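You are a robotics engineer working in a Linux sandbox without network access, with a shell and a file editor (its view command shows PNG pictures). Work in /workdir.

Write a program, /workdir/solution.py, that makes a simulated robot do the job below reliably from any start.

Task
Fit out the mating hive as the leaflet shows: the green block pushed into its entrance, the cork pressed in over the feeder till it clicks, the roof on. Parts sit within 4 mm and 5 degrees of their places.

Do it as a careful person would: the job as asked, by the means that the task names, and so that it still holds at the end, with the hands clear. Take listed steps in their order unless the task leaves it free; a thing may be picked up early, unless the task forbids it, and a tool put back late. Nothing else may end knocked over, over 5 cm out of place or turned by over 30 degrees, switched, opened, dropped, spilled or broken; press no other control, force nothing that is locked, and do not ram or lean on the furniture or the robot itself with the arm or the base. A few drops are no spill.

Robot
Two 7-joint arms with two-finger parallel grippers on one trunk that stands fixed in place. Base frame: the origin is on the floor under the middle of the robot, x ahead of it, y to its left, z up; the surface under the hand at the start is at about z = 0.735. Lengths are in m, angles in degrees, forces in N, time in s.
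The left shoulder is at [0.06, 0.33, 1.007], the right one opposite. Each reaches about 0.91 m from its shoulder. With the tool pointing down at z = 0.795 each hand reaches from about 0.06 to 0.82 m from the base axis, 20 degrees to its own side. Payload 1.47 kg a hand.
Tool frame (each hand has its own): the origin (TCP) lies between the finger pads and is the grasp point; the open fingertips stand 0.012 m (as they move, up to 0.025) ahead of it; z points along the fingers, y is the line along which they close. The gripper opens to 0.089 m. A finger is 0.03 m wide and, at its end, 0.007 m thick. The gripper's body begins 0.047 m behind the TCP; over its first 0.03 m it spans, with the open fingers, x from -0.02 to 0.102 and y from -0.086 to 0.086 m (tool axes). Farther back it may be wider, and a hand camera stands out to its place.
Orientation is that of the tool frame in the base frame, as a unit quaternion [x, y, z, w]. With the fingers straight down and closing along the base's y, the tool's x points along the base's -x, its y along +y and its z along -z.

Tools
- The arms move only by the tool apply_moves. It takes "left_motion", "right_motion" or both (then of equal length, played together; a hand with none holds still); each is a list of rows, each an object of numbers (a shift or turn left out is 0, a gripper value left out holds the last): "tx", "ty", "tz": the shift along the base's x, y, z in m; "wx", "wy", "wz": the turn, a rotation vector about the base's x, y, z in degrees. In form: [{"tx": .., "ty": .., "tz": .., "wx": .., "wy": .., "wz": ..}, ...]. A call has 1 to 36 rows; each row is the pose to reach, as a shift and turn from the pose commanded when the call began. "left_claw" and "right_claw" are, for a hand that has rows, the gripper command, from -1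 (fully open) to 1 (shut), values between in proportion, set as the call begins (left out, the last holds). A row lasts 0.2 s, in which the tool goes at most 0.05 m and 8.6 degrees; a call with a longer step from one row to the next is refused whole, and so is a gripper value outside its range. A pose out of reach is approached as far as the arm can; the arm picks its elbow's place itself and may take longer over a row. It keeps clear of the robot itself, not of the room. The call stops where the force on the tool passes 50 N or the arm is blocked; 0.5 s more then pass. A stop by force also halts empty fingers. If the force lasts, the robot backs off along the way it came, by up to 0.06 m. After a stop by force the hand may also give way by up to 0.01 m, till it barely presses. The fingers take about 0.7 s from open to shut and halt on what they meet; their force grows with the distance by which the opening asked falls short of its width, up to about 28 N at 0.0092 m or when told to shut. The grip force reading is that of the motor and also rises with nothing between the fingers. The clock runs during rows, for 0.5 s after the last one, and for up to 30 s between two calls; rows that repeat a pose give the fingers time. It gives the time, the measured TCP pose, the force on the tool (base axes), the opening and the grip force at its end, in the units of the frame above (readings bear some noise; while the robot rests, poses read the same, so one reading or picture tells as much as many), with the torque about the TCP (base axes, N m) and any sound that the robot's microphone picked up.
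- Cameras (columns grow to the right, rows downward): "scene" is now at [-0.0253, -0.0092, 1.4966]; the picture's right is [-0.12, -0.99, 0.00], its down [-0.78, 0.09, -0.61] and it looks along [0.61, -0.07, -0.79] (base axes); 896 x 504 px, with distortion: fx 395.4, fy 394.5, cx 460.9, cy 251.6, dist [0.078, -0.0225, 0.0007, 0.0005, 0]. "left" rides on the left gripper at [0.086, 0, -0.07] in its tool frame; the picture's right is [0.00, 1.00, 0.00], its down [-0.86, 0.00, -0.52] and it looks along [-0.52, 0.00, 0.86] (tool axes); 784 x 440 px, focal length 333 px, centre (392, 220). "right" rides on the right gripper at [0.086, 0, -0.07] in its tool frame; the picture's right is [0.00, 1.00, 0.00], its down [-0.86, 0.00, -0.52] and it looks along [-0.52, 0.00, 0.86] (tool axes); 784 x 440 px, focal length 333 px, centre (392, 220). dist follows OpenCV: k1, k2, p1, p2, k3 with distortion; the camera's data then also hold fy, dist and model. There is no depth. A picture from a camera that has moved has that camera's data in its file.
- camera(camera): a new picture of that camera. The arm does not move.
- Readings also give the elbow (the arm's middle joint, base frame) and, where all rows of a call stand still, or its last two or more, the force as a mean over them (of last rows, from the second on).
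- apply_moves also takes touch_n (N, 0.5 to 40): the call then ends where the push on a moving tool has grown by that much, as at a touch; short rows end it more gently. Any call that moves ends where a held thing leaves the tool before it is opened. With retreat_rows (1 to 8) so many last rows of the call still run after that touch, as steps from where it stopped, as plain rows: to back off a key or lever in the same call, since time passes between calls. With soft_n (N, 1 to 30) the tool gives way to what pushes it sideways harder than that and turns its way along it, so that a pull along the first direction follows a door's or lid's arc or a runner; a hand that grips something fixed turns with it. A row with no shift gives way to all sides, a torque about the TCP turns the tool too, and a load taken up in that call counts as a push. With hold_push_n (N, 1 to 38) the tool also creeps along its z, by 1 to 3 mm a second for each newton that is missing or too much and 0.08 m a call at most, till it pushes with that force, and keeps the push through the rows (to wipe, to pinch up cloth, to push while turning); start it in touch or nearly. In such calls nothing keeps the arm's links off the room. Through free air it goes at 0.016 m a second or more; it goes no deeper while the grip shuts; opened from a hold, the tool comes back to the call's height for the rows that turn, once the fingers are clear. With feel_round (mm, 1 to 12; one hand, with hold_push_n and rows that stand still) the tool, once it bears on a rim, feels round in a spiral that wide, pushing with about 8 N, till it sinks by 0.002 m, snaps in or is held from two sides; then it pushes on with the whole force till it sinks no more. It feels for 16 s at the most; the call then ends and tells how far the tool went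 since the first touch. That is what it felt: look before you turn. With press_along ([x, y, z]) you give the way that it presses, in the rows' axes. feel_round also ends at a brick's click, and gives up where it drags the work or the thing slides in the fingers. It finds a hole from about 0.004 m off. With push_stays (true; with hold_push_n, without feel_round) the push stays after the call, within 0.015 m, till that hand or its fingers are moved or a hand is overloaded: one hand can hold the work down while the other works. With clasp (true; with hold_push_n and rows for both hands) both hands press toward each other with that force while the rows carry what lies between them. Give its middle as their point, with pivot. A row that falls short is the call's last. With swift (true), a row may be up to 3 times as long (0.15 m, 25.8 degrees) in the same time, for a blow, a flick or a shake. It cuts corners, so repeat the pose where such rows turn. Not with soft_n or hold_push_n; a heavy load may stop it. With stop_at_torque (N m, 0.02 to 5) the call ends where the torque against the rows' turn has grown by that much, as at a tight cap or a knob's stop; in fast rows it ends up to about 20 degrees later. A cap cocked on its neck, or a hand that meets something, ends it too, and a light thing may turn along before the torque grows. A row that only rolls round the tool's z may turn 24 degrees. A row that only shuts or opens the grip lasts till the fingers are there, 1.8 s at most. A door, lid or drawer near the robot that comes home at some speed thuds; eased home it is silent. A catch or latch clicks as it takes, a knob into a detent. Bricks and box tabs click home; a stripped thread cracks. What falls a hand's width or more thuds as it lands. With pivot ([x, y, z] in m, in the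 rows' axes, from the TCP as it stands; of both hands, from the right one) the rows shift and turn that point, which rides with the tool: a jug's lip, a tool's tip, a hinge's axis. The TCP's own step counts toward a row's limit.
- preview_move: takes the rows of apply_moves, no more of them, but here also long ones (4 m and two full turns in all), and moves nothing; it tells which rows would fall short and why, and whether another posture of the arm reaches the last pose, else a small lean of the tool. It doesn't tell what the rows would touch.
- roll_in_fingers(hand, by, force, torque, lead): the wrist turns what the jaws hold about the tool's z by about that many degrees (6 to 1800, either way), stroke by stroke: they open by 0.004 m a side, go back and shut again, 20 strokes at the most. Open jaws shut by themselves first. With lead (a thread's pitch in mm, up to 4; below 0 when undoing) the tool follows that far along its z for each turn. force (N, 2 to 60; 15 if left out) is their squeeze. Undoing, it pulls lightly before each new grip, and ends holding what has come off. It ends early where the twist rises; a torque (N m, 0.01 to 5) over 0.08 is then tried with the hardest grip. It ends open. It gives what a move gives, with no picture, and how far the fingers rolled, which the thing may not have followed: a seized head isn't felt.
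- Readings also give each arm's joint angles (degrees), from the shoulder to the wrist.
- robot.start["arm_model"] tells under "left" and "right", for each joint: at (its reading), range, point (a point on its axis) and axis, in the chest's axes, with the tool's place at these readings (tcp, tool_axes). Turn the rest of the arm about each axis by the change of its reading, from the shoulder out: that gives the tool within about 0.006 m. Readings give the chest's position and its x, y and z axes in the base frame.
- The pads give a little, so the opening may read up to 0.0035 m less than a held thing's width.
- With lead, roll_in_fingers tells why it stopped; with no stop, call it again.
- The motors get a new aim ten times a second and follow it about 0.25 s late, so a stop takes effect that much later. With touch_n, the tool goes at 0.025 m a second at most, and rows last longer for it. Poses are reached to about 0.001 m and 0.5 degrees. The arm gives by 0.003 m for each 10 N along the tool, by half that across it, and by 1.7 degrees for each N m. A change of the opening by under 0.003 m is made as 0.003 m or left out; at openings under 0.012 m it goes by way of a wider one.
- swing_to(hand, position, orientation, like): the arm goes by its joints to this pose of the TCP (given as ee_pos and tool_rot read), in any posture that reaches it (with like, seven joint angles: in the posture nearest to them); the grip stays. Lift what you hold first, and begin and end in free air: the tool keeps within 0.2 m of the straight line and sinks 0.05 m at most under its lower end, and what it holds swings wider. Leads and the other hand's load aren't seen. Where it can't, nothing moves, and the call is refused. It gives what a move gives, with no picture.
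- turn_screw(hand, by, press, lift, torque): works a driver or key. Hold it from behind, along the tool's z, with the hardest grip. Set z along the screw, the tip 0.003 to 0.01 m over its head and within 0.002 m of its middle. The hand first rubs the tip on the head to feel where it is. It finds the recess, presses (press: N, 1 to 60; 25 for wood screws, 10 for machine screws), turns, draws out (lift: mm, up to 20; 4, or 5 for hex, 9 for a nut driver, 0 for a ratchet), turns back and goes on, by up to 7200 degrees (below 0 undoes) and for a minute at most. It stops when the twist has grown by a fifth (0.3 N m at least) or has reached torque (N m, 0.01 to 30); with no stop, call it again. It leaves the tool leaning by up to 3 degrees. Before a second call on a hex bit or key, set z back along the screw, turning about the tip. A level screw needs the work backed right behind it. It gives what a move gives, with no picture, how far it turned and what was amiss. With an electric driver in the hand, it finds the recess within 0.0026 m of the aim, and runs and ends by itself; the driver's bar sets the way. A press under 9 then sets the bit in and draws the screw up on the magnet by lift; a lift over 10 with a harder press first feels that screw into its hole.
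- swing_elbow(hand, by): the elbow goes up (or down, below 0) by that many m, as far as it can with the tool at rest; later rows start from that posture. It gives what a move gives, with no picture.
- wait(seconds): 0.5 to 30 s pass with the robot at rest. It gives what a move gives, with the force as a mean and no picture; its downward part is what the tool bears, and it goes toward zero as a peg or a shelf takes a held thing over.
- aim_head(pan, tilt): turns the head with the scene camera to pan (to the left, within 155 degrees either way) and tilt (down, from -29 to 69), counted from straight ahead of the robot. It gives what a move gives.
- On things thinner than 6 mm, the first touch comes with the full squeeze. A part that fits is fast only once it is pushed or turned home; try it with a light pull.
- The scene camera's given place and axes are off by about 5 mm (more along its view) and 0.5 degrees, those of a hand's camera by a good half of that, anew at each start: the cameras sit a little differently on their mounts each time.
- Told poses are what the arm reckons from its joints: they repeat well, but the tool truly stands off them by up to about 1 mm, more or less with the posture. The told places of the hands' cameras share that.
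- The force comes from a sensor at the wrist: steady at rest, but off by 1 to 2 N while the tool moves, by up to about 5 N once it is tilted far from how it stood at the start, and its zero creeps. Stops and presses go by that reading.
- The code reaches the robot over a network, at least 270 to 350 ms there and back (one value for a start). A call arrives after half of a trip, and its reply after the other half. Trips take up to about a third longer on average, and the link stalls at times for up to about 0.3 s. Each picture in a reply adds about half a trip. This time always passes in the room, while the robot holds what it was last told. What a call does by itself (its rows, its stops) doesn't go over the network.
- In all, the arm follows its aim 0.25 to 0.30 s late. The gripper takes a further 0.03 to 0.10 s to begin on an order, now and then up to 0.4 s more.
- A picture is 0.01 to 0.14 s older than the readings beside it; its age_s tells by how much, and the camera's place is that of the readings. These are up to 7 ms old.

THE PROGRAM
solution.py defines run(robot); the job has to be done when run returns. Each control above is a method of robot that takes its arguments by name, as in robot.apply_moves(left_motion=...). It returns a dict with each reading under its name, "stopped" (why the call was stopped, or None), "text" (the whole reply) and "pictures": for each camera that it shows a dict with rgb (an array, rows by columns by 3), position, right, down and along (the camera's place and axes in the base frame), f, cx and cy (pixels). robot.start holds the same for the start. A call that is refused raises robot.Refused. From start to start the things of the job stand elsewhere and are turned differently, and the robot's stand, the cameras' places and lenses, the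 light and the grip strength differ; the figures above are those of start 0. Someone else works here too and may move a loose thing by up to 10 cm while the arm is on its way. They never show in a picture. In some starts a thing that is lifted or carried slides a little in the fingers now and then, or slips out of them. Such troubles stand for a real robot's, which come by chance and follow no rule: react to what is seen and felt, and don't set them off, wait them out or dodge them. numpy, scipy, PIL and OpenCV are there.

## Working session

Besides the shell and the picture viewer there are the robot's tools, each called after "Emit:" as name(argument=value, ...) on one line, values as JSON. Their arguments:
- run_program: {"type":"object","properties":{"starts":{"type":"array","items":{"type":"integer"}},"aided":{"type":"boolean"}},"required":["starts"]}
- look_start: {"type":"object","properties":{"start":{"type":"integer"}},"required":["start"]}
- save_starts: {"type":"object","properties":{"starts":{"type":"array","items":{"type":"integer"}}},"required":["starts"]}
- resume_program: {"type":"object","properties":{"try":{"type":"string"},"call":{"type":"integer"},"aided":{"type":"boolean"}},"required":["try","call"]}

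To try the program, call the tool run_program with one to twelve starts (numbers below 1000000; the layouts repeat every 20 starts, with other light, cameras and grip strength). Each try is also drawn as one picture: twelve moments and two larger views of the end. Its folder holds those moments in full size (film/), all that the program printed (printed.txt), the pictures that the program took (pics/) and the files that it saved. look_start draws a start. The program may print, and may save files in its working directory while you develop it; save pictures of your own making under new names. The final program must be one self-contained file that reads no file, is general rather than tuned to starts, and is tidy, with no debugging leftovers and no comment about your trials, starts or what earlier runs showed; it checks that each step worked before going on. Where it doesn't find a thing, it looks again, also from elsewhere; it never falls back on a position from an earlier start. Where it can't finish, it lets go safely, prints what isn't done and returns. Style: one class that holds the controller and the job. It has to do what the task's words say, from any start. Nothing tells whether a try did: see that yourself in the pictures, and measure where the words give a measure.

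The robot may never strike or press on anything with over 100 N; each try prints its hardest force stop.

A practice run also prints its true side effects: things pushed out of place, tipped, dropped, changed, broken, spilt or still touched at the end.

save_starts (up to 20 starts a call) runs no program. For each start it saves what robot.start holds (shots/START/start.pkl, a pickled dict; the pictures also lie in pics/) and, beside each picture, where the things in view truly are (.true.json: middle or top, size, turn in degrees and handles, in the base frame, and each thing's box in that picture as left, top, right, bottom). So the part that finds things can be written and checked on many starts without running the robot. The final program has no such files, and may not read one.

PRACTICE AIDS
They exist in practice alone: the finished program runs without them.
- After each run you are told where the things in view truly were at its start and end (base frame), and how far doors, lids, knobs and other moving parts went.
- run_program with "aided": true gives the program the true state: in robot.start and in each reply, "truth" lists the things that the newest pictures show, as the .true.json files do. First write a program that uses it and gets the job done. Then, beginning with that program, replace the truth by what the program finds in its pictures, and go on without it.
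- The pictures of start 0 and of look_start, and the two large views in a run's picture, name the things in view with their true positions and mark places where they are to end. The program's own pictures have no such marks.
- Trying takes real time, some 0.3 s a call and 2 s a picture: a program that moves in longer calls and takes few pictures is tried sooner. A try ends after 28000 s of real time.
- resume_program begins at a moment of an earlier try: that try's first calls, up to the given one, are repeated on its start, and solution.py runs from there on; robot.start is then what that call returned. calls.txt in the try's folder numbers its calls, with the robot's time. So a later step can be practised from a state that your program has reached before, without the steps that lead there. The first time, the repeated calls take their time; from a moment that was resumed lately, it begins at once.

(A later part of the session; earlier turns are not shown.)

```bash
cd /workdir/dev; sed -n 1,420p src/50_job.py
```

```text
# ---------------------------------------------------------------- the job

Setback = RuntimeError
# Rounds of views straight down: the camera's x, its way out from the middle of the table, and its heading.
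OVERVIEWS = ([(470, 265, 0), (580, 265, -20)], [(500, 0, -20), (680, 150, -10)], [(380, 480, 20), (600, 480, 10)])
SIDES = [turned(x=90), turned(x=-90), turned(y=90), turned(y=-90)]
FEELING = ((0, 0), (0, 0), (0, 1.2), (0, -1.2), (1.2, 0), (-1.2, 0))


class HiveFitter:
    """Controls both arms and works through the leaflet."""

    def __init__(self, robot):
        self.robot = robot
        self.things = make_things()
        self.parts = [thing for thing in self.things.values() if thing.seats]
        self.hive, self.rack, self.leaflet = (self.things[name] for name in ("hive", "rack", "leaflet"))
        self.hands = [Record(side=side, out=out, offset=np.zeros(3), mount=np.eye(4), holds=None)
                      for side, out in (("left", 1), ("right", -1))]
        self.casts = {}
        self.ground = None
        self.snags = []
        self.clicked = False
        self.take_in(robot.start)
        for hand in self.hands:
            hand.aim = hand.pose

    # ---- readings and motion

    def take_in(self, reply):
        """Notes a reply's readings. A hand's `offset` brings them in line with its camera's pose."""
        self.reply = reply
        self.clicked |= any(sound in str(reply.get("heard")) for sound in ("snap", "click"))
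        for hand in self.hands:
            hand.elbow_roll = abs(reply[f"{hand.side}_joint angles"][2])
            hand.told = 1000 * np.array(reply[f"{hand.side}_ee_pos"])
            hand.opening = 1000 * reply[f"{hand.side}_grip_width"]
            hand.force = np.array(reply[f"{hand.side}_contact_force"])
            hand.pose = pose(hand.told + hand.offset,
                             Rotation.from_quat(reply[f"{hand.side}_tool_rot"]).as_rotvec(degrees=True))
        self.follow()

    def follow(self):
        """Lets held things go with their hand, and the others with what they sit in."""
        for hand in self.hands:
            if hand.holds:
                hand.holds.pose = hand.pose @ inv(hand.grasp)
        for thing in self.parts:
            if thing.base:
                thing.pose = None if thing.base.pose is None else thing.base.pose @ thing.place

    def other(self, hand):
        return self.hands[hand is self.hands[0]]

    def holder(self, thing):
        return next((hand for hand in self.hands if hand.holds is thing), None)

    def move(self, hand, path, opening=None, step=40.0, pause=0, **options):
        """Takes the tool through a list of poses. Tells whether it got to the last one."""
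        start = pose(hand.offset) @ hand.aim
        poses = [start] * pause
        for a, b in zip([start] + path, path):
            distance, angle = apart(a, b)
            count = max(1, int(np.ceil(max(distance / step, angle / 8))))
            poses += [between(a, b, k / count) for k in range(1, count + 1)]
        if opening is not None:
            options[f"{hand.side}_claw"] = float(np.clip(1 - 2 * opening / OPEN, -1, 1))
        arrived = True
        while poses and arrived:
            count = next((k for k, p in enumerate(poses) if k == 36 or apart(start, p)[1] > 170), len(poses))
            rows = [np.r_[(p - start)[:3, 3] / 1000, turn_of(p @ inv(start))].tolist() for p in poses[:count]]
            options[f"{hand.side}_motion"] = [dict(zip(("tx", "ty", "tz", "wx", "wy", "wz"), row)) for row in rows]
            self.take_in(self.robot.apply_moves(**options))
            end, poses = poses[count - 1], poses[count:]
            load = norm(hand.force)
            arrived = not self.reply["stopped"] and near(hand.pose, end, 5 + load, 3 + load / 8)
            if self.reply["stopped"] and "touch_n" in options:
                way = (end - start)[:3, 3]
                end = between(start, end, (hand.pose - start)[:3, 3] @ way / (way @ way + 1e-9))
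            elif not arrived:
                end = hand.pose
            start, hand.aim = end, pose(-hand.offset) @ end
            self.check_grip(hand)
        return arrived

    def nudge(self, hand, way, **options):
        """Shifts the tool from where it was last told to be."""
        return self.move(hand, [pose(hand.offset + way) @ hand.aim], **options)

    def set_fingers(self, hand, opening):
        self.move(hand, [], opening, pause=1)

    def sink(self, hand, goal, touch=4.0, step=5.0):
        """Goes gently to a pose. Tells whether it got there without touching anything."""
        return self.move(hand, [goal], step=step, touch_n=touch)

    def swing(self, hand, goal):
        """Goes to a pose by the joints, ending with the elbow up."""
        like = [-hand.out * bearing(hand.side, goal), 0, 0, 110, 0, 70, hand.out * twist(hand.side, goal)]
        try:
            self.take_in(self.robot.swing_to(
                hand=hand.side, position=((goal[:3, 3] - hand.offset) / 1000).tolist(),
                orientation=Rotation.from_matrix(goal[:3, :3]).as_quat().tolist(), like=list(map(float, like))))
        except self.robot.Refused:
            return False
        hand.aim = pose(-hand.offset) @ hand.pose
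        return near(hand.pose, goal, 8, 4)

    def cruising(self, tool, load=None, grasp=None):
        """The same pose, high enough for the hand and its load to pass over everything."""
        tops = [carried(t.pose, t.shape.corners)[:, 2].max() for t in self.obstacles(load, self.leaflet)]
        low = carried(tool, hand_corners())[:, 2].min() - 3
        if load:
            low = min(low, carried(tool @ inv(grasp), load.shape.corners)[:, 2].min())
        return raised(tool, max(0, max(tops + [TABLE + RIM]) + 15 - low))

    def above(self, hand, tool):
        return self.cruising(tool, hand.holds, hand.holds and hand.grasp)

    def rise(self, hand):
        goal = self.above(hand, pose(hand.offset) @ hand.aim)
        if goal[2, 3] > hand.pose[2, 3] + 2:
            self.move(hand, [goal], step=20)

    def travel(self, hand, goal, opening=None):
        """Rises, crosses over with the wrist rolling the way that it can, and sinks to the goal."""
        self.rise(hand)
        start, end = self.above(hand, hand.pose), self.above(hand, goal)
        roll = np.diff([twist(hand.side, tool) + bearing(hand.side, tool) for tool in (start, end)])[0]
        path = []
        for share in np.linspace(0, 1, int(max(apart(start, end)[0] / 36, abs(roll) / 7)) + 2)[1:-1]:
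            tool = self.above(hand, spun(between(start, spun(end, -roll), share), roll * share))
            inward = pose(5 * unit((SHOULDERS[hand.side] - tool[:3, 3]) * (1, 1, 0)))
            while stretch(hand.side, tool) > 636:
                tool = inward @ tool
            path.append(tool)
        pause = max(0, 3 - len(path)) if opening is not None and abs(opening - hand.opening) > 5 else 0
        if not self.move(hand, path + [end] * (1 + pause), opening):
            if norm(hand.force) > 8:
                raise Setback("the hand met something on its way")
            self.nudge(hand, (0, 0, 60))
            if not (self.swing(hand, raised(end, 50)) and self.move(hand, [end])):
                raise Setback("the arm doesn't get there")
        if end[2, 3] > goal[2, 3] + 0.3 and not self.sink(hand, goal):
            raise self.snag(goal, "the hand met something on its way down")

    def park(self, hand):
        """Takes an empty hand out of the way, with its elbow up; a loaded one waits over the table."""
        rest = shifted(330, 530 * hand.out, 1080) @ turned(z=180) @ DOWN
        if hand.holds:
            rest = self.above(hand, spun(pose((400, 330 * hand.out, TABLE), turn_of(hand.pose)), -heading(hand.pose)))
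        if not near(hand.pose, rest, 20, 20):
            self.travel(hand, rest, None if hand.holds else OPEN)
            for _ in range(3):
                if hand.elbow_roll > 40 and not hand.holds:
                    self.take_in(self.robot.swing_elbow(hand=hand.side, by=0.3))

    def check_grip(self, hand):
        """Notices a thing that has left the fingers."""
        if hand.holds and (hand.opening < max(hand.grip.width - 6, 0.6) or "left the tool" in str(self.reply["stopped"])):
            lost, hand.holds = hand.holds, None
            raise self.lose(lost, f"the {lost.name} slipped out of the fingers")

    def lose(self, thing, reason, fallen=True):
        """Forgets where a thing is, and gives the setback."""
        thing.last, thing.fallen = carried(thing.pose, thing.shape.middle), fallen and bool(thing.seats)
        thing.pose = thing.base = None
        self.follow()
        return Setback(reason)

    def snag(self, tool, reason, weight=1):
        """Notes a tool pose that didn't work, so that plans keep away from it, and gives the setback."""
        self.snags += [tool] * weight
        return Setback(reason)

    # ---- seeing

    def view_of(self, camera, picture):
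        view = make_view(picture)
        if camera not in self.casts:
            self.casts[camera] = colour_cast(view)
        view.cast = self.casts[camera]
        for hand in self.hands:
            if hand.side == camera:
                view.pose = view.told @ hand.mount
                hand.pose = view.told @ inv(CAMERA)
                hand.offset = hand.pose[:3, 3] - hand.told
                hand.lens = dict(focal=view.focal, centre=view.centre, size=view.size)
                view.hiders = [(finger_shape(round(hand.opening)), hand.pose)]
        self.follow()
        return view

    def look(self, camera):
        return self.view_of(camera, self.robot.camera(camera=camera)["pictures"][camera])

    def obstacles(self, *but):
        """The things whose poses are known, without the given ones and what sits in them."""
        return [t for t in self.things.values()
                if t.pose is not None and not any(b is not None and (t is b or t.base is b) for b in but)]

    def past_things(self, view, *but):
        """The view with all known things, but for the given ones, as hiders."""
        return changed(view, hiders=view.hiders + [(t.shape, t.pose) for t in self.obstacles(*but)])

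    def whole(self, thing):
        """The shape of a thing together with the parts that sit in it."""
        inner = [(colour, carried(part.place, corners))
                 for part in self.parts if part.base is thing for colour, corners in part.solids]
        return make_shape(thing.solids + inner, 4) if inner else thing.shape

    def calibrate(self, hand, views):
        """Finds how the camera sits on its hand from the outline of the open fingers."""
        solids = finger_solids(OPEN)
        pads = make_shape([s for k, s in enumerate(solids) if k % 5 < 3], 1.0)
        links = make_shape([s for k, s in enumerate(solids) if k % 5 >= 3])
        tool = unknown(inv(CAMERA), (3, 3, 3, 0.4, 0.4, 0.4))
        for reaches in ((22, 16), (10, 5), (3, 2)):
            adjust([tool], [(changed(view, hiders=[(links, view.pose @ tool.pose)]), pads, [tool]) for view in views],
                   reaches)
        hand.mount = inv(tool.pose @ CAMERA)
        for view in views:
            view.pose = view.told @ hand.mount

    def search(self, view, thing):
        """The best match for a thing standing anywhere on the table in this view, or None."""
        shape, view = self.whole(thing), self.past_things(view, thing)
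        starts = standing_poses(view, shape, thing.colour, range(0, 360 // len(thing.turns), 10))
        results = [match([view], shape, start) for start in starts]
        if results and len(thing.turns) == 1 and thing.grips:
            results = [right_way_round([view], shape, best_of(results))]
        return best_of([r for r in results if r.share > 0.48 and r.colour > 0.45 and r.shown > 0.1 and r.count > 20])

    def confirm(self, view, thing):
        """The match for a thing close to where it is thought to be, or None."""
        shape, views = self.whole(thing), [self.past_things(view, thing)]
        result = match(views, shape, thing.pose, reaches=(6, 3, 2, 2))
        if result.share < 0.7:
            result = best_of([result, match(views, shape, thing.pose, reaches=(24, 12, 6, 3, 2))])
        if thing.name == "board":
            result = right_way_round(views, shape, result)
        return result if result.share * result.colour > 0.27 and result.count > 20 else None

    def put(self, thing, where):
        """Notes a thing's new pose; of those that look the same, the one nearest to the old pose."""
        old = where if thing.pose is None else thing.pose
        thing.pose = min((where @ turned(z=turn) for turn in thing.turns), key=lambda p: apart(p, old)[1])
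        if thing.base:
            thing.place = inv(thing.base.pose) @ thing.pose
        self.follow()

    def observe(self, view, thing):
        """Brings a thing's pose up to date from a close view."""
        may_lie = bool(thing.base) or thing.fallen
        result = self.confirm(view, thing) or (not may_lie and self.search(view, thing))
        if not result:
            raise self.lose(thing, f"the {thing.name} isn't where it was", may_lie)
        self.put(thing, result.pose)

    def observe_held(self, view, hand):
        """Measures how the part lies between the fingers, where it may have slid up or down and swung.

        A slide shows in the edges that run from finger to finger, and in how wide a broad part looks.
        """
        shape, view = hand.holds.shape, self.past_things(view, hand.holds)
        crossing = np.abs(shape.tangents @ hand.grasp[:3, 1]) > 0.7
        ends = changed(shape, points=shape.points[crossing], tangents=shape.tangents[crossing])
        plumb = turned(y=np.degrees(np.arctan2(-hand.pose[2, 0], -hand.pose[2, 2])))
        broad = 2.0 * (hand.grip.width > 5)

        def fitted(edges, slide, spread, reaches):
            slide = unknown(slide, np.maximum(spread, 0.01))
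            chain = [inv(view.pose) @ hand.pose @ plumb, slide, inv(hand.grasp @ plumb)]
            return adjust([slide], [(view, edges, chain)], reaches)[0].share, slide.pose

        options = []
        for drop in (0, 5, 10, -5):
            _, slide = fitted(ends, shifted(z=drop), (1, 0, 2.5, 0, 1.5, 0), (10, 5, 2))
            share, slide = fitted(shape, slide, (broad / 3, 0.5, broad, 0.3, broad / 3, 0.3), (4, 2))
            options.append((share + fitted(ends, slide, [0] * 6, [2])[0] - abs(drop) / 100, slide))
        hand.grasp = hand.grasp @ plumb @ inv(plumb @ max(options, key=lambda option: option[0])[1])
        self.follow()

    def vantages(self, hand, point):
        """The poses within reach from which the hand's camera looks at a point from close by."""
        tools = [self.cruising(pose(point, (0, 0, yaw)) @ raised(DOWN, 60) @ turned(y=tilt))
                 for yaw in range(0, 360, 30) for tilt in (0, 20)]
        return [tool for tool in tools if strain(hand.side, tool) < np.inf]

    def look_at(self, hand, thing, tool):
        """A close view of a thing: from above the given pose, unless it shows far better from elsewhere."""
        tool = self.cruising(raised(tool, 60))
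        tools = sorted(self.vantages(hand, carried(thing.pose, thing.shape.middle)), key=lambda t: apart(t, tool)[1])
        if strain(hand.side, tool) < np.inf or not tools:
            tools.insert(0, tool)
        views = [Record(pose=t @ CAMERA, hiders=[(finger_shape(round(OPEN)), t)], **hand.lens) for t in tools]
        doubts = [vagueness(self.past_things(view, thing), thing.shape, thing.pose, FLAT) for view in views]
        self.travel(hand, next(t for t, doubt in zip(tools, doubts) if doubt <= 2.2 * min(doubts)), OPEN)
        return self.look(hand.side)

    def overview(self, hand, x, out, turn):
        """A view straight down from high above the table."""
        camera = shifted(x, out * hand.out - 75, 1240) @ turned(z=180 + turn * hand.out) @ DOWN @ turned(z=90)
        self.travel(hand, camera @ inv(CAMERA), OPEN)
        return self.look(hand.side)

    def survey(self):
        """Looks over the table, from more places if need be, till the pose of every thing is known."""
        first = self.ground is None
        views = {hand.side: [self.view_of(hand.side, self.robot.start["pictures"][hand.side])] if first else []
                 for hand in self.hands}
        for hand in self.hands:
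            self.park(hand)
        scene = self.look("scene")
        sought = [t for t in self.things.values() if t is not self.leaflet and not t.base and not self.holder(t)
                  and (t.grips or t.pose is None)]
        for viewpoints in OVERVIEWS:
            for hand in self.hands:
                if not hand.holds:
                    self.park(self.other(hand))
                    views[hand.side] += [self.overview(hand, *viewpoint) for viewpoint in viewpoints]
                    if first:
                        self.calibrate(hand, views[hand.side])
            for thing in sought:
                self.locate(thing, views["left"] + views["right"])
            for thing in sought:
                if thing.pose is None and thing.last is not None and thing.seats:
                    self.hunt(thing, views["left"] + views["right"])
            sought = [thing for thing in sought if thing.pose is None]
            if not sought:
                break
        if self.leaflet.pose is None:
            self.locate_leaflet([scene] + views["left"] + views["right"])
        if first:
            self.ground = ConvexHull(np.vstack([carried(t.pose, t.shape.corners)[:, :2] for t in self.obstacles()]))

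    def locate_leaflet(self, views):
        rough = find_leaflet(views)
        if rough is not None:
            sheet = unknown(rough, (15, 15, 0.1, 0.1, 0.1, 3))
            adjust([sheet], [(self.past_things(view), self.leaflet.shape, [inv(view.pose), sheet]) for view in views],
                   (14, 8, 4))
            self.leaflet.pose = sheet.pose

    def locate(self, thing, views):
        """Finds a thing where it was, or standing elsewhere. One that no view could show keeps its pose."""
        result = None
        if thing.pose is not None:
            result = best_of([r for r in (self.confirm(view, thing) for view in views) if r and r.share > 0.5])
            shown = max(colour_match(self.past_things(view, thing), thing.shape, thing.pose)[1] for view in views)
            if not result and shown < 0.3:
                return
        if not result and not thing.fallen:
            result = best_of([r for r in (self.search(view, thing) for view in views) if r])
        if result:
            self.put(thing, result.pose)
        elif thing.pose is not None:
            self.lose(thing, "", thing.fallen)

    def hunt(self, part, overviews):
        """Finds a part that may lie anyhow, from close by at the likeliest places."""
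        overviews = [self.past_things(view) for view in overviews]
        close, far = ([pose(carried(where, part.shape.middle)) for where in tumbled_poses(overviews, part.shape, part.last, r)]
                      for r in (200, 900))
        for place in distinct(close[:1] + [pose(part.last)] + far, 70, 1)[:4]:
            point = np.r_[place[:2, 3], TABLE + 50]
            hand = min(self.hands, key=lambda h: norm(point - SHOULDERS[h.side]) + 1000 * bool(h.holds))
            tools = self.vantages(hand, point)
            if not tools:
                continue
            self.park(self.other(hand))
            views = []
            for roll in (-90, 0, 90):
                self.travel(hand, min(tools, key=lambda t: abs(twist(hand.side, t) - roll) + lean(t)), OPEN)
                views.append(self.look(hand.side))
            part.pose = self.pin_down(part, views, point)
            if part.pose is not None:
                return

    def pin_down(self, part, views, point):
        """The pose near a point, in any attitude, that several close views bear out for a part; or None."""
        for base in (self.hive, self.rack):
            result = base.pose is not None and best_of([r for r in (self.confirm(view, base) for view in views) if r])
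            if result and near(result.pose, base.pose, 6, 3):
                self.put(base, result.pose)
        views = [self.past_things(view) for view in views]
        seats = [self.hive.pose @ seat for seat in part.seats[:1] if self.hive.pose is not None]
        starts = tumbled_poses(views, part.shape, point, 140) + seats + [slot for _, slot in self.free_slots(part)]

        def merit(result):
            return result.count * result.share * result.colour

        results = [match(views, part.shape, start, ANYHOW, (14, 8, 4, 2)) for start in starts]
        for result in sorted(results, key=merit)[-2:]:
            middle = pose(part.shape.middle)
            results += [match(views, part.shape, result.pose @ middle @ pose(turn=turn) @ inv(middle), ANYHOW)
                        for turn in 180 * np.eye(3)]
        best = max(results, key=merit, default=None)
        return best.pose if best and best.share > 0.45 and best.colour > 0.55 and best.count > 60 else None

    # ---- planning

    @staticmethod
    def spare_room(tool, opening, obstacles):
        """The room that the hand has to spare in this pose; below 0 it is too near something."""
        spare = 8.0
        for points, margin in ((finger_shape(round(opening)).points, 0.8), (wrist_points(), 4)):
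            points = carried(tool, points)
            spare = min([spare, points[:, 2].min() - TABLE - margin]
                        + [room(points, t.shape, t.pose, 14) - margin for t in obstacles])
            if spare < 0:
                break
        return spare

    def effort(self, hand, tools, top, opening, obstacles):
        """The cost of working in these tool poses after coming down from `top`; infinite where it can't be done."""
        snags = sum(any(near(snag, tool, 20, 12) for tool in tools) for snag in self.snags)
        cost, spare = max(strain(hand.side, tool) for tool in tools + [top]) + (0, 4, np.inf)[min(snags, 2)], np.inf
        for tool in tools:
            if cost == np.inf or spare < 0:
                return np.inf
```

```bash
cd /workdir/dev; sed -n 420,819p src/50_job.py
```

```text
                return np.inf
            spare = min(spare, self.spare_room(tool, opening, obstacles))
        return cost + 2 / (1 + spare) if spare >= 0 else np.inf

    def pick_cost(self, hand, thing, where, grip):
        """The cost of taking a thing at `where`, or of setting it down there."""
        tool = where @ grip.tool
        if strain(hand.side, tool) == np.inf:
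            return np.inf
        around = self.obstacles(thing) + [Record(shape=self.whole(thing), pose=where)]
        top = self.cruising(approach(tool, grip), thing, grip.tool)
        return (tool[2, 1] / 0.3) ** 2 + self.effort(hand, [tool, approach(tool, grip)], top, grip.opening, around)

    def seat_cost(self, hand, part, seat, grip):
        where = self.hive.pose @ seat
        before = where @ shifted(y=-22) if part.name == "block" else raised(where, 25)
        if (grip.slanted or strain(hand.side, where @ grip.tool) == np.inf
                or self.crowded(part.shape, before, 4, part, self.hive)):
            return np.inf
        top = self.cruising(before @ grip.tool, part, grip.tool)
        return self.effort(hand, [where @ grip.tool, before @ grip.tool], top, grip.width + 5, self.obstacles(part))

    def crowded(self, shape, where, margin, *but):
        points = carried(where, shape.points)
        return any(room(points, t.shape, t.pose) < margin or room(carried(t.pose, t.shape.corners), shape, where) < 0
                   for t in self.obstacles(*but))

    def on_ground(self, points, margin):
        """Whether the points lie on the part of the table that the things stood on."""
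        return np.max(points[:, :2] @ self.ground.equations[:, :2].T + self.ground.equations[:, 2]) < margin

    def picks(self, thing):
        """The ways to take a thing as it lies, the best first."""
        holder = self.holder(thing)
        if holder:
            return [Record(hand=holder, grip=changed(holder.grip, tool=holder.grasp), cost=0.0)]
        found = [Record(hand=hand, grip=grip, cost=grip.cost + self.pick_cost(hand, thing, thing.pose, grip))
                 for hand, grip in product(self.hands, thing.grips + thing.rescue * int(slant(thing.pose) > 10))]
        return sorted((pick for pick in found if pick.cost < np.inf), key=lambda pick: pick.cost)

    def direct_plan(self, part, picks):
        """The best of the picks with which the part can go into the hive, with its seat; or None."""
        best = None
        for pick, seat in product(picks, part.seats):
            if best and pick.cost > best.cost - 0.5:
                break
            cost = pick.cost + self.seat_cost(pick.hand, part, seat, pick.grip)
            if cost < (best.cost if best else np.inf):
                best = Record(thing=part, hand=pick.hand, grip=pick.grip, seat=seat, spot=None, cost=cost)
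        return best

    def free_slots(self, part):
        """The empty places for a frame or the excluder in the rack and in the hive, as (base, pose)."""
        places = [(base, place) for name in RACK_PLACES if name[:5] == part.name[:5]
                  for base, place in ((self.rack, RACK_PLACES[name]), (self.hive, self.things[name].seats[0]))]
        return [(base, base.pose @ place) for base, place in places if base.pose is not None
                and not any(near(base.pose @ place, t.pose, 15, 181) for t in self.obstacles(part))]

    def free_spots(self, part, rest):
        """Where a part can be set down: in an empty slot or, turned as `rest`, on the open table."""
        yield from [(base, slot @ turned(z=turn)) for base, slot in self.free_slots(part) for turn in part.turns]
        if part.name == "excluder":
            return
        corners = carried(rest, part.shape.corners - part.shape.middle)
        rest = raised(rest, TABLE - corners[:, 2].min()) @ pose(-part.shape.middle)
        reach = make_shape([("table", drum(norm(corners[:, :2], axis=1).max(), (TABLE + 5, TABLE + 60)))], 10)
        places = [shifted(*p) for p in pixel_grid(self.ground.min_bound, self.ground.max_bound, 25).reshape(-1, 2)]
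        places = [p for p in places if self.on_ground(carried(p, reach.corners), 20)
                  and not self.crowded(reach, p, 15, part)]
        places.sort(key=lambda p: norm((p - self.hive.pose)[:2, 3]) + norm(p[:2, 3] - (400, 0)))
        yield from [(None, p @ turned(z=yaw) @ rest) for p in places[:48:3] for yaw in range(0, 360, 45)]

    def parking_plans(self, part, picks, rest=np.eye(4)):
        """For each free spot, the best of the picks with which the part can be set down there."""
        picks = [pick for pick in picks if lean(rest @ pick.grip.tool) < MOST_LEAN][:20]
        for base, spot in self.free_spots(part, rest) if picks else []:
            risk = 4 * (part.name in RACK_PLACES and not base)
            plans = [Record(thing=part, hand=p.hand, grip=p.grip, base=base, spot=spot,
                            cost=p.cost + risk + self.pick_cost(p.hand, part, spot, p.grip))
                     for p in picks if not (base and p.grip.slanted)]
            yield from [plan for plan in sorted(plans, key=lambda plan: plan.cost)[:1] if plan.cost < np.inf]

    def relay_plan(self, part, picks):
        """How to bring a part to a spot from which it can go into the hive, or None."""
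        onward = [Record(hand=hand, grip=grip, cost=grip.cost) for hand, grip in product(self.hands, part.grips)]
        onward = [plan for plan in (self.direct_plan(part, [pick]) for pick in onward) if plan]
        options = []
        for plan in self.parking_plans(part, picks) if onward else []:
            plan.cost += min(p.cost + self.pick_cost(p.hand, part, plan.spot, p.grip) for p in onward)
            if plan.cost < np.inf:
                options.append(plan)
            if len(options) == 10:
                break
        return min(options, key=lambda plan: plan.cost, default=None)

    def part_plan(self, part):
        picks = self.picks(part)
        return self.direct_plan(part, picks) or self.relay_plan(part, picks)

    def room_plan(self, part):
        """The least slide of the hive after which the part can be fitted, or None."""
        here, picks = self.hive.pose, self.picks(self.hive)
        moves = product(range(-125, 126, 25), range(-125, 126, 25), (0, 14, -14, 28, -28, 45, -45, 65, -65, 90, -90))
        for x, y, turn in sorted(moves, key=lambda m: np.hypot(m[0] / 45, m[1] / 45) ** 2 + (m[2] / 28) ** 2)[1:]:
            way = [between(here, spun(shifted(x, y) @ here, turn), share) for share in (1, 0.8, 0.6, 0.4, 0.2)]
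            if (not self.on_ground(carried(way[0], self.hive.shape.corners), 20)
                    or any(self.crowded(self.hive.shape, p, 8 if p is way[0] else 2, self.hive) for p in way)):
                continue
            able = (p for p in picks if all(self.pick_cost(p.hand, self.hive, w, p.grip) < np.inf for w in way))
            pick = next(able, None)
            if pick and all(self.fits_with_hive_at(part, where) for where in way[:2]):
                return Record(thing=self.hive, hand=pick.hand, grip=pick.grip, base=None, spot=way[0], cost=pick.cost)
        return None

    def fits_with_hive_at(self, part, where):
        here = self.hive.pose
        self.put(self.hive, where)
        plan = self.part_plan(part)
        self.put(self.hive, here)
        return bool(plan)

    def plan(self, part):
        """The next move for a part: into the hive, to a better spot, out of the hand, or of the hive itself."""
        missing = [t.name for t in (self.hive, self.rack, part) if t.pose is None]
        if missing:
            raise Setback(f"the {missing[0]} can't be found")
        plan = self.part_plan(part)
        if not plan and (self.holder(part) or slant(part.pose) > 20):
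            rests = [np.eye(4)] + SIDES * int(slant(part.pose) > 100)
            plan = next((plan for rest in rests for plan in self.parking_plans(part, self.picks(part), rest)), None)
        if not plan and not self.holder(part):
            plan = self.room_plan(part)
        if not plan:
            raise Setback(f"there is no room to fit the {part.name}")
        return plan

    # ---- handling

    def take(self, hand, thing, grip):
        """Looks at a thing from above and, unless it lies otherwise than planned, closes the fingers on it."""
        planned = thing.pose
        self.observe(self.look_at(hand, thing, planned @ grip.tool), thing)
        if len(thing.turns) > 2:
            thing.pose = thing.pose @ turned(z=yaw_of(inv(thing.pose) @ planned))
        if not near(thing.pose, planned, 6, 4):
            return False
        goal = thing.pose @ grip.tool
        entry = approach(goal, grip)
        self.travel(hand, entry if norm((entry - goal)[:2, 3]) > 1 else self.above(hand, goal), grip.opening)
        if not self.sink(hand, goal, step=2.0 if grip.slanted else 5.0) and not near(hand.pose, goal, 2.5, 3):
            self.move(hand, [raised(entry, max(0, hand.pose[2, 3] - goal[2, 3]))], step=10)
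            raise self.snag(goal, f"the fingers met something on their way to the {thing.name}")
        self.set_fingers(hand, 0)
        if not max(grip.width - 5, 0.6) < hand.opening < grip.width + 3:
            self.set_fingers(hand, grip.opening)
            self.move(hand, [entry], step=10)
            raise self.lose(thing, f"the fingers missed the {thing.name}", thing.fallen or bool(thing.base))
        off = inv(goal) @ hand.pose
        hand.holds, hand.grip = thing, grip
        hand.grasp = grip.tool @ pose(off[:3, 3] * (1, 0, 1), turn_of(off) * (0, 1, 0))
        thing.base, thing.fallen = None, False
        if thing.name == "block" and near(thing.pose, self.hive.pose @ thing.seats[0], 20, 20):
            self.nudge(hand, -22 * self.hive.pose[:3, 1], step=2)
        return True

    def let_go(self, hand):
        hand.holds = None
        self.set_fingers(hand, hand.grip.width + 5)
        self.move(hand, [approach(pose(hand.offset) @ hand.aim, hand.grip)], step=8)
        self.rise(hand)

    def peeking(self, hand, tool):
        """A pose beside this one from which the camera sees past the held part."""
        part = hand.holds
        sides = [self.above(hand, tool @ shifted(y=way * part.aside)) for way in (-1, 1)]
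        return min(sides, key=lambda side: strain(hand.side, side) + norm(side[:2, 3] - SHOULDERS[hand.side][:2]) / 100
                   + 9 * self.crowded(part.shape, side @ inv(hand.grasp), 12, part))

    def line_up(self, hand, base, place):
        """Brings the held part above a place in the hive or the rack, checking both by sight."""
        for _ in range(3):
            goal = self.above(hand, base.pose @ place @ hand.grasp)
            self.travel(hand, self.peeking(hand, goal) if hand.holds.aside else goal)
            view = self.look(hand.side)
            self.observe_held(view, hand)
            self.observe(view, base)
            if near(goal, self.above(hand, base.pose @ place @ hand.grasp), 10, 4):
                return
            if base is self.hive and self.seat_cost(hand, hand.holds, place, self.picks(hand.holds)[0].grip) == np.inf:
                break
        raise Setback(f"the {hand.holds.name} can't be lined up")

    def look_again(self, hand, base):
        """Renews the poses of the held part and its goal from close by, as far as they show."""
        view = self.look(hand.side)
        self.observe_held(view, hand)
        result = self.confirm(view, base)
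        if result and near(result.pose, base.pose, 6, 3):
            self.put(base, result.pose)

    def lower_into(self, hand, base, place):
        """Lowers the held part till it rests in its place, feeling about for the way in."""
        part = hand.holds
        depth = RIM - place[2, 3] - part.shape.low[2]
        for offset in FEELING:
            self.line_up(hand, base, place)
            self.travel(hand, self.above(hand, base.pose @ place @ hand.grasp))
            if part.name.startswith("frame") and self.sink(hand, base.pose @ raised(place, 32) @ hand.grasp):
                self.look_again(hand, base)
            goal = base.pose @ shifted(*offset) @ place @ hand.grasp
            self.move(hand, [raised(goal, hand.pose[2, 3] - goal[2, 3])], step=10)
            touched = not self.sink(hand, raised(goal, -5), 3.5, 3.5)
            if touched and hand.pose[2, 3] - goal[2, 3] < np.clip(depth / 2, 4, 8):
                return self.let_go(hand)
        raise self.snag(goal, f"the {part.name} doesn't go into its place", 2)

    def slide_block(self, hand, seat):
        """Sets the block on the landing board and slides its tongue into the entrance."""
        before = shifted(y=-22) @ seat
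        self.line_up(hand, self.hive, seat)
        self.travel(hand, self.hive.pose @ raised(before, 6) @ hand.grasp)
        self.look_again(hand, self.hive)
        self.move(hand, [self.hive.pose @ raised(before, 4) @ hand.grasp], step=3)
        if self.sink(hand, self.hive.pose @ raised(before, -6) @ hand.grasp, 2, 1.2):
            raise Setback("the block doesn't come to rest on the landing board")
        self.nudge(hand, 23 * self.hive.pose[:3, 1] + (0, 0, 0.3), step=2)
        self.let_go(hand)

    def push_block(self, hand, seat):
        """Pushes the block home from behind with shut fingers."""
        block = self.things["block"]
        gap = (seat - inv(self.hive.pose) @ block.pose)[1, 3]
        back = pose(-(gap + 8) * self.hive.pose[:3, 1])
        ends = [self.hive.pose @ seat @ grip.tool for grip in grips((0, -33, 17), 0, 0, 0, (-8, -16, -22, 15, 30))]
        costs = [apart(end, hand.pose)[1] / 30
                 + self.effort(hand, [end, back @ end], self.cruising(back @ end), 0, self.obstacles(block)) for end in ends]
        if min(costs) == np.inf:
            raise Setback("there is no room behind the block")
        end = ends[np.argmin(costs)]
        self.travel(hand, back @ end, 0)
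        self.move(hand, [end], step=1.5)
        self.nudge(hand, -6 * self.hive.pose[:3, 1], step=3)
        block.pose = self.hive.pose @ seat

    def press_cork(self, hand, seat):
        """Presses the cork down with shut fingers, harder and harder till it clicks."""
        top = self.hive.pose @ seat @ shifted(z=24)
        tools = [top @ turned(z=yaw) @ DOWN @ turned(y=tilt) @ shifted(x=12 * np.sign(tilt), z=-fingertip(0))
                 for yaw in range(0, 360, 30) for tilt in (0, 12, 24)]
        tool = min(tools, key=lambda t: lean(t) / 6 + apart(t, hand.pose)[1] / 90
                   + self.effort(hand, [raised(t, 6)], raised(t, 60), 0, self.obstacles()))
        self.travel(hand, raised(tool, 25), 0)
        rest = hand.force
        if self.sink(hand, raised(tool, -6), 3, 2):
            raise Setback("the cork isn't in the hole")
        pressing = True
        while pressing and not self.clicked and norm(hand.force - rest) < 47 and hand.pose[2, 3] > tool[2, 3] - 12:
            pressing = self.nudge(hand, (0, 0, -1.5 if norm(hand.force - rest) > 32 else -4), step=2)
        self.nudge(hand, (0, 0, 50), step=8)

    def inspect(self, hand, part, seat):
        """Looks at a part that has been let go in the hive, and gives its pose there."""
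        view = self.look_at(hand, part, raised(hand.pose, -35))
        hive = self.confirm(view, self.hive)
        if hive:
            self.put(self.hive, hive.pose)
        views = [self.past_things(view, part)]
        results = [match(views, part.shape, self.hive.pose @ seat, SEATED, (5, 3, 2, 2)),
                   match(views, part.shape, part.pose, (5, 5, 1, 0.5, 0.5, 2), (16, 8, 4, 2)),
                   match(views, part.shape, part.pose, ANYHOW, (20, 10, 5, 2))]
        result = next(r for r in results if r.count >= 0.8 * max(r.count for r in results))
        if part.name == "board":
            result = right_way_round(views, part.shape, result)
        if result.share < 0.3:
            raise self.lose(part, f"the {part.name} didn't stay in the hive")
        part.pose = result.pose
        return inv(self.hive.pose) @ part.pose

    def fit_block(self, hand, block, seat):
        self.slide_block(hand, seat)
        place = self.inspect(hand, block, seat)
        for _ in range(3):
            if near(place, seat, 1.8, 3) or abs((place - seat)[0, 3]) > 5:
                break
            self.push_block(hand, seat)
            place = self.inspect(hand, block, seat)
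        return place

    def fit_cork(self, hand, cork, seat):
        """Puts the cork into the board's hole and presses it; the click tells that it is home."""
        board = self.things["board"]
        place, self.clicked = board.place @ inv(board.seats[0]) @ seat, False
        self.lower_into(hand, self.hive, place)
        for _ in range(3):
            if not self.clicked and near(self.inspect(hand, cork, place), place, 6, 181):
                self.press_cork(hand, place)
        if not self.clicked:
            raise self.lose(cork, "the cork doesn't click")
        return place

    def fit(self, hand, seat):
        """Puts the held part into its seat and checks that it sits there."""
        part = hand.holds
        if part.name == "block":
            place = self.fit_block(hand, part, seat)
        elif part.name == "cork":
            place = seat = self.fit_cork(hand, part, seat)
        else:
            self.lower_into(hand, self.hive, seat)
            place = self.inspect(hand, part, seat)
        if not near(place, seat, 3.5, 4):
            raise self.lose(part, f"the {part.name} doesn't sit right")
        part.base, part.place, part.fitted = self.hive, place, True

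    def set_down(self, hand, base, spot):
        """Sets the held part down on the table or in a slot, or slides the held hive."""
        thing = hand.holds
        if thing is self.hive:
            self.move(hand, [spot @ hand.grasp], step=8)
            self.let_go(hand)
            self.observe(self.look_at(hand, thing, hand.pose), thing)
        elif base:
            place = inv(base.pose) @ spot
            self.lower_into(hand, base, place)
            thing.base, thing.place = base, place
            self.follow()
        else:
            self.travel(hand, self.above(hand, spot @ hand.grasp))
            self.observe_held(self.look(hand.side), hand)
            goal = spot @ hand.grasp
            self.travel(hand, self.above(hand, goal))
            if self.sink(hand, raised(goal, 8), 3):
                self.sink(hand, raised(goal, -5), 1.5, 1.5)
            if not near(hand.pose, goal, 7, 5):
                raise self.snag(goal, f"the {thing.name} can't be set down there", 2)
            self.let_go(hand)
            thing.pose, thing.fallen = spot, slant(spot) > 10 or thing.name in RACK_PLACES

    def carry_out(self, plan):
        self.park(self.other(plan.hand))
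        if plan.hand.elbow_roll > 60 and not plan.hand.holds:
            self.park(plan.hand)
        if plan.hand.holds or self.take(plan.hand, plan.thing, plan.grip):
            if plan.spot is None:
                self.fit(plan.hand, plan.seat)
            else:
                self.set_down(plan.hand, plan.base, plan.spot)

    def install(self, part):
        """Works on a part till it is fitted; after a setback it looks over the table and plans anew."""
        self.snags, setbacks, unsure = [], 0, self.ground is None
        for _ in range(24):
            try:
                if unsure:
                    self.survey()
                unsure = False
                self.carry_out(self.plan(part))
            except (Setback, self.robot.Refused):
                setbacks, unsure = setbacks + 1, True
                if setbacks == 8:
                    raise
            if part.fitted:
                return
        raise Setback(f"the {part.name} can't be brought to the hive")

    def order_notches(self):
        """Gives the notches farthest from the rack to the first frames, so the nearer stay free to pass them on."""
        frames = [part for part in self.parts if part.name.startswith("frame")]
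        seats = sorted((f.seats for f in frames), key=lambda s: -apart(self.hive.pose @ s[0], self.rack.pose)[0])
        for frame, frame_seats in zip(frames, seats):
            frame.seats = frame_seats

    def clear_off(self, hand):
        """Sets down what a hand still holds, if need be right where it is, and takes the hand away."""
        with suppress(Setback, self.robot.Refused):
            if hand.holds and hand.holds.seats and self.hive.pose is not None:
                for plan in islice(self.parking_plans(hand.holds, self.picks(hand.holds)), 1):
                    self.set_down(hand, plan.base, plan.spot)
        with suppress(Setback, self.robot.Refused):
            if hand.holds:
                self.sink(hand, raised(hand.pose, TABLE - hand.pose[2, 3]))
                self.let_go(hand)
        with suppress(Setback, self.robot.Refused):
            self.park(hand)

    def run(self):
        try:
            for part in self.parts:
                if part.name == "frame 1":
                    self.order_notches()
                if not part.fitted:
                    self.install(part)
        except (Setback, self.robot.Refused) as setback:
            print(f"Stopped: {setback}. Not fitted: {', '.join(p.name for p in self.parts if not p.fitted)}.")
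        for hand in sorted(self.hands, key=lambda hand: not hand.holds):
            self.clear_off(hand)


def run(robot):
    HiveFitter(robot).run()
```

```bash
cd /workdir/dev; cat build.sh r.sh drv.py t3.py ed.py rs.py st.py calls.py lg.py near.py e3.py
```

```text
#!/bin/sh
# build.sh [final | drv.py [RUN CALL]]
cd /workdir/dev
cat src/*.py > sol.py
if [ "$1" = final ]; then cp sol.py ../solution.py
elif [ -n "$1" ]; then { cat sol.py rec.py; [ -n "$2" ] && python3 snap.py $2 $3; cat "$1"; } > ../solution.py; fi
#!/bin/sh
cd /workdir/dev; export OMP_NUM_THREADS=1 OPENBLAS_NUM_THREADS=1; rm -f /workdir/pics/a.png; ./build.sh; python3 "$@"

_S=Setback
class Setback(RuntimeError):
    def __init__(s,m):
        super().__init__(m); m and say('!! SETBACK',len(_R.log)-1,m)
class Dev(HiveFitter):
    def n(s): return f'{len(s.robot.log)-1} t{s.robot.t:.0f}'
    def survey(s,*a,**k):
        t0=_tm.process_time();super().survey(*a,**k)
        say(s.n(),'survey cpu %.0f'%(_tm.process_time()-t0),'; '.join(f'{t.name} {versus(s.robot,t)}' for t in s.things.values() if not t.base))
    def plan(s,part):
        t0=_tm.process_time();p=super().plan(part)
        say(s.n(),'PLAN',part.name,':',p.thing.name,p.hand.side,'lean %.0f cost %.1f'%(lean(p.grip.tool),p.cost),'' if p.spot is None else 'to '+six(p.spot),'cpu %.0f'%(_tm.process_time()-t0))
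        return p
    def confirm(s,view,thing):
        r=super().confirm(view,thing);s.robot.last=r;return r
    def observe(s,view,thing):
        old=thing.pose;super().observe(view,thing);r=s.robot.last
        say('  ',s.n(),'obs',thing.name,'moved %.1f %.1f'%apart(old,thing.pose),'SEARCHED' if not r else 'sh %.2f col %.2f n %d'%(r.share,r.colour,r.count),versus(s.robot,thing))
    def observe_held(s,view,hand):
        old=hand.grasp;super().observe_held(view,hand)
        say('  ',s.n(),'held',six(inv(hand.grasp)@old),'w%.1f'%hand.opening,versus(s.robot,hand.holds))
    def pin_down(s,part,views,point):
        t0=_tm.process_time();p=super().pin_down(part,views,point)
        say('  ',s.n(),'PIN',part.name,point,None if p is None else six(p)+' slant %.0f '%slant(p)+versus(s.robot,changed(part,pose=p)),'cpu %.0f'%(_tm.process_time()-t0));return p
    def take(s,hand,thing,grip):
        r=super().take(hand,thing,grip);say('  ',s.n(),'took' if r else 'REPLAN','w%.1f'%hand.opening,hand.force);return r
    def let_go(s,hand):
        say('  ',s.n(),'let go at',six(inv(s.hive.pose)@hand.holds.pose) if s.hive.pose is not None else '',hand.force);super().let_go(hand)
    def inspect(s,hand,part,*a):
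        p=super().inspect(hand,part,*a);say('  ',s.n(),'inspect',six(p),versus(s.robot,part),'| hive',versus(s.robot,s.hive));return p
def run(robot):
    global _R
    np.set_printoptions(suppress=True, linewidth=170,precision=1)
    _R=robot=Rec(robot)
    try:
        J=Dev(robot)
        if 'SNAP' in globals(): restore(J,SNAP); J.take_in(robot.start)
        robot.job=J
        if 'SNAP' in globals(): J.parts=J.parts
        J.run(); say(J.n(),'END' if all(p.fitted for p in J.parts) else 'GAVE UP')
    except Exception:
        say(_tb.format_exc()[-900:]); print('failed')
    finally: robot.save()
from tr import *
import time,sys
class Fake:
    def __init__(s,d): s.start=d
def job(i):
    d,P=shot(i);J=HiveFitter(Fake(d))
    if 'leaflet' not in P: P['leaflet']=pose((P['rack'][0,3]+235,-150,735),(0,0,-90))
    for k,T in P.items():
        if k[:5] not in('frame','exclu'):J.things[k].pose=T
    J.follow()
    J.ground=ConvexHull(np.vstack([carried(t.pose,t.shape.corners)[:,:2] for t in J.obstacles()]))
    return J
def sim(J):
    line='';t0=time.time()
    for p in J.parts:
        if p.name=='frame 1':J.order_notches()
        for k in range(5):
            try: pl=J.plan(p)
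            except Setback as e: line+=p.name+' NONE | ';break
            if pl.thing is J.hive:
                D=pl.spot-J.hive.pose;line+=f'[hive {pl.hand.side[0].upper()} {D[0,3]:.0f},{D[1,3]:.0f},{yaw_of(inv(J.hive.pose)@pl.spot):.0f}] ';J.put(J.hive,pl.spot);continue
            line+=p.name[:2]+p.name[-1]+f' {pl.hand.side[0].upper()}{"*" if pl.spot is not None else ""}{lean(pl.grip.tool):.0f} {pl.cost:.1f}| '
            if pl.spot is None:break
            p.base=pl.base;p.pose=pl.spot;p.place=pl.base and inv(pl.base.pose)@pl.spot
        p.base,p.place=J.hive,p.seats[0];J.follow()
    return line+'%.0fs'%(time.time()-t0)
if __name__=='__main__':
  for i in map(int,sys.argv[1:]): print(i,sim(job(i)),flush=True)
def sub(p,a,b):
    s=open(p).read();assert s.count(a)==1,(s.count(a),a);open(p,'w').write(s.replace(a,b))
def between(p,a,b,new):
    s=open(p).read();i=s.index(a);j=s.index(b,i);open(p,'w').write(s[:i]+new+s[j:])
G,SH,VI,RE,J=['src/%s.py'%n for n in('10_geometry','20_shapes','30_vision','40_reach','50_job')]
# replay from snapshots: at(run,k) -> job state just before call k's picture is used, and the view
from lg import *
from tr import *
import pickle
np.set_printoptions(suppress=True,linewidth=200,precision=2)
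_c={}
class Fake:
    def __init__(s,d): s.start=d
def restore(J,blob):
    d=pickle.loads(blob)
    for n,t in d['things'].items():
        vars(J.things[n]).update(t)
        if t['base']: J.things[n].base=J.things[t['base']]
    for h,v in zip(J.hands,d['hands']):
        vars(h).update(v); h.holds=J.things[h.holds] if h.holds else None
    vars(J).update(d['rest'])
def data(run):
    if run not in _c:
        L=load(run);_c.clear();_c[run]=(L,pickle.load(open(folder(run)+'/snaps.pkl','rb')),HiveFitter(Fake(L[0][2])))
    return _c[run]
def at(run,k):
    L,S,J=data(run);restore(J,S[k-1])
    v=None
    for c,p in L[k][2]['pictures'].items():
        v=J.view_of(c,p);v.raw=p['rgb'];v.k=k;v.cam=c;v.truth=L[k][2].get('truth');v.hand=J.hands[c=='right']
    return J,v
def tp(v): return truthposes(v.truth['things'] if isinstance(v.truth,dict) else v.truth)
def overlay(v,items,c=None,half=110,sc=3,found=False):
    """items: (shape,pose,hiders); crop round world point c"""
    u=v.size/2 if c is None else project(v,carried(inv(v.pose),c))
    w,h=(half,half) if np.isscalar(half) else half
    M=np.array([[sc,0,-(u[0]-w)*sc],[0,sc,-(u[1]-h)*sc]],float)
    im=cv2.warpAffine(v.raw,M,(int(2*w*sc),int(2*h*sc)),flags=cv2.INTER_CUBIC)
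    im=np.clip(255*(im/255.)**0.75,0,255).astype(np.uint8)
    for shape,T,hid in items:
        e=expected_edges(changed(v,hiders=hid),shape,inv(v.pose)@T)
        for p in e.pixels:
            q=M@np.r_[p,1];cv2.circle(im,(int(round(q[0])),int(round(q[1]))),1,(255,0,0),-1)
    return tag(im,v.k)
# st.py RUN : one line a start with the true end state, plus the setbacks
import sys,glob,re,json
for d in sorted(glob.glob(f'/workdir/runs/{int(sys.argv[1]):03d}_*'),key=lambda d:int(d.split('start')[-1])):
    t=open(d+'/dev.txt').read().splitlines()
    print(d.split('/')[-1],t[-1] if 'END' in t[-1] else 'FAIL '+[l for l in t if l.strip()][-1][:120])
    for l in t:
        if re.search(r'SETBACK|STOP|REFUSED|SEARCHED|HEARD(?! \d+ snap)|PLAN.*: hive',l): print('    ',l.strip()[:170])
import sys
from lg import *
np.set_printoptions(suppress=True,linewidth=200,precision=1)
L=load(sys.argv[1]);a=int(sys.argv[2]) if len(sys.argv)>2 else 0;b=int(sys.argv[3]) if len(sys.argv)>3 else 9999
for k,(n,kw,o) in enumerate(L):
    if not a<=k<=b: continue
    s=f'{k} {n} '
    side=None
    for key,v in kw.items():
        if key.endswith('_motion'): side=key[:-7]; s+=f'{side[0].upper()}x{len(v)} {np.array(list(v[-1].values()))*[1e3,1e3,1e3,1,1,1]} '
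        elif key=='hand': side=v
        else: s+=f'{key}={np.round(v,2) if not isinstance(v,str) else v} '
    if side and f'{side}_ee_pos' in o:
        s+=f"-> t{o['time_s']} {np.array(o[side+'_ee_pos'])*1e3} F{np.array(o[side+'_contact_force'])} w{o[side+'_grip_width']*1e3:.1f}"
        if len(sys.argv)>4: s+=f" J{np.array(o[side+'_joint angles'])}"
    s+=' '+(o.get('refused') or o.get('text','').split('time_s')[0].strip().replace('\n',' '))[:260] if n!='camera' else ''
    print(s)
import pickle,cv2,numpy as np,glob
from scipy.spatial.transform import Rotation as Rot
def folder(run):
    a,*b=str(run).split('.')
    return glob.glob(f'/workdir/runs/{int(a):03d}_start'+(b[0] if b else '*'))[0]
def load(run):
    d=folder(run)
    L=pickle.load(open(d+'/log.pkl','rb'))
    for n,kw,o in L:
        for c,p in o['pictures'].items(): p['rgb']=cv2.imdecode(p['rgb'],1)
    return L
def mont(ims,out,cols=2,sc=1):
    ims=[cv2.resize(np.ascontiguousarray(i),None,fx=sc,fy=sc,interpolation=cv2.INTER_CUBIC if sc>1 else cv2.INTER_AREA) for i in ims]
    h=max(i.shape[0] for i in ims);w=max(i.shape[1] for i in ims)
    M=np.zeros(((len(ims)+cols-1)//cols*h,cols*w,3),np.uint8)
    for k,i in enumerate(ims): M[k//cols*h:k//cols*h+i.shape[0],k%cols*w:k%cols*w+i.shape[1]]=i
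    cv2.imwrite('/workdir/pics/'+out,M[...,::-1])
def tag(im,t):
    im=np.ascontiguousarray(im).copy(); cv2.putText(im,str(t),(5,28),0,1,(255,255,0),2); return im
from rs import *
import sys
run=sys.argv[1];L,S,J=data(run)
for k in map(int,sys.argv[2:]):
  restore(J,S[k]);h=J.hands['right_motion' in L[k][1]]
  print(k,h.pose[:3,3],'lean %.0f head %.0f'%(lean(h.pose),heading(h.pose)),h.force,L[k][2][h.side+'_wrist_torque'],L[k][2][h.side+'_joint angles'])
  for nm,pts in(('fingers',finger_shape(round(h.opening)).points),('wrist',wrist_points())):
    for t in J.obstacles():
      p=carried(h.pose,pts);r=room(p,t.shape,t.pose,25)
      if r<25:
        j=np.argmin([room(q[None],t.shape,t.pose,25) for q in p]);print('  ',nm,t.name,round(r,1),pts[j],carried(inv(t.pose),p[j]))

def run(robot):
    robot=Rec(robot);J=HiveFitter(robot);restore(J,SNAP);J.take_in(robot.start);robot.job=J
    l,r=J.hands
    J.park(l);J.park(r)
    J.travel(l,shifted(450,0,940)@turned(z=-90)@DOWN)
    J.travel(r,shifted(450,-190,1020)@turned(z=90)@DOWN@turned(y=-45))
    for w in (88.8,68,50,20):
        J.set_fingers(l,w);J.look('right')
    robot.save()
```

```bash
cd /workdir/dev; cat rec.py tr.py snap.py; ls ../shots/15 ../shots/15/pics
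```

```text
import pickle as _pk, time as _tm, traceback as _tb
_out=open('dev.txt','w')
def say(*a):
    print(*a,file=_out,flush=True)
class Rec:
    """dev only: logs every call and reply"""
    def __init__(s,robot):
        s._r=robot; s.start=robot.start; s.Refused=robot.Refused; s.log=[('start',{},s._slim(robot.start))]; s.job=None; s.snaps={}; s.truth=robot.start.get('truth'); s.t=0
    def _slim(s,o):
        d=dict(o); d['pictures']={c:{k:(v if k!='rgb' else cv2.imencode('.png',v)[1]) for k,v in p.items()} for c,p in o.get('pictures',{}).items()}
        return d
    def snap(s):
        J=s.job
        if J: s.snaps[len(s.log)-1]=_pk.dumps(dict(things={n:{k:(v.name if k=='base' and v else v) for k,v in vars(t).items() if k not in('shape','grips','rescue','turns','solids')} for n,t in J.things.items()},
            hands=[{k:(v.name if k=='holds' and v else v) for k,v in vars(h).items()} for h in J.hands],
            rest={k:v for k,v in vars(J).items() if k not in('robot','things','hands','hive','rack','leaflet','parts','reply') and not callable(v)}))
    def __getattr__(s,n):
        f=getattr(s._r,n)
        def g(**kw):
            s.snap()
            try: o=f(**kw)
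            except s.Refused as e:
                say('   REFUSED',len(s.log),n,str(e)[:150])
                s.log.append((n,kw,{'refused':str(e),'pictures':{}})); raise
            if o.get('truth'): s.truth=o['truth']
            s.t=o.get('time_s',s.t)
            if o.get('heard'): say('   HEARD',len(s.log),o['heard'])
            if o.get('stopped') and 'as much as was asked' not in str(o['stopped']): say('   STOP',len(s.log),str(o['stopped'])[:150])
            s.log.append((n,kw,s._slim(o))); return o
        return g
    def save(s): _pk.dump(s.log,open('log.pkl','wb')); _pk.dump(s.snaps,open('snaps.pkl','wb'))
def restore(J,blob):
    import base64,zlib
    d=_pk.loads(zlib.decompress(base64.b64decode(blob)) if blob[:1]!=b'\x80' else blob)
    for n,t in d['things'].items():
        vars(J.things[n]).update(t)
        if t['base']: J.things[n].base=J.things[t['base']]
    for h,v in zip(J.hands,d['hands']):
        vars(h).update(v); h.holds=J.things[h.holds] if h.holds else None
    vars(J).update(d['rest'])
_NAMES={'hive':'hive box','excluder':'queen excluder','feeder':'feeder tub','block':'entrance block','board':'crown board','roof':'hive roof','cork':'cork','leaflet':'hive leaflet','frame':'wax frame'}
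def versus(R,t):
    """error of a believed pose against the truth"""
    if t.pose is None: return 'None'
    if not R.truth: return ''
    T=R.truth['things'] if isinstance(R.truth,dict) else R.truth
    T=[x for x in T if x['name']==_NAMES.get(t.name.split()[0])]
    if not T: return 'no truth'
    c=carried(t.pose,t.shape.middle)
    x=min(T,key=lambda x:norm(np.array(x['centre'])*1000-c));d=c-np.array(x['centre'])*1000
    m=360/len(t.turns)
    return 'err %.1f %.1f %.1f yaw %.1f tilt %s'%(*d,(yaw_of(t.pose)-x['yaw']+m/2)%m-m/2,x['tilt'])
def six(T): return '[%.1f %.1f %.1f | %.1f %.1f %.1f]'%(*T[:3,3],*turn_of(T))
import json,pickle,numpy as np
from sol import *
def truthposes(things):
    P={};n=0
    for t in things:
        c=np.array(t['centre'])*1000;k=t['name']
        T=pose((c[0],c[1],t['foot_top_z'][0]*1000),(0,0,t['yaw']))
        if k=='hive box':P['hive']=T@shifted(y=20)
        elif k=='wax frame':P[f'frame {n+1}']=T@shifted(z=96);n+=1
        elif k=='queen excluder':P['excluder']=T@shifted(z=103)
        else:P[{'feeder tub':'feeder','entrance block':'block','crown board':'board','hive roof':'roof','cork':'cork','hive leaflet':'leaflet'}.get(k,k)]=T
    return P
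def shot(i):
    T={}
    for c in ['scene','left','right']:
        for t in json.load(open(f'/workdir/shots/{i}/pics/000_{c}.true.json'))['things']: T[(t['name'],tuple(t['centre']))]=t
    P=truthposes(T.values());P['rack']=P['excluder']@shifted(-109,0,-113)
    return pickle.load(open(f'/workdir/shots/{i}/start.pkl','rb')),P
import sys,glob,pickle,base64,zlib
from lg import folder
print('SNAP =',base64.b64encode(zlib.compress(pickle.load(open(folder(sys.argv[1])+'/snaps.pkl','rb'))[int(sys.argv[2])])))
../shots/15:
pics
start.pkl

../shots/15/pics:
000_left.json
000_left.png
000_left.true.json
000_right.json
000_right.png
000_right.true.json
000_scene.json
000_scene.png
000_scene.true.json
```

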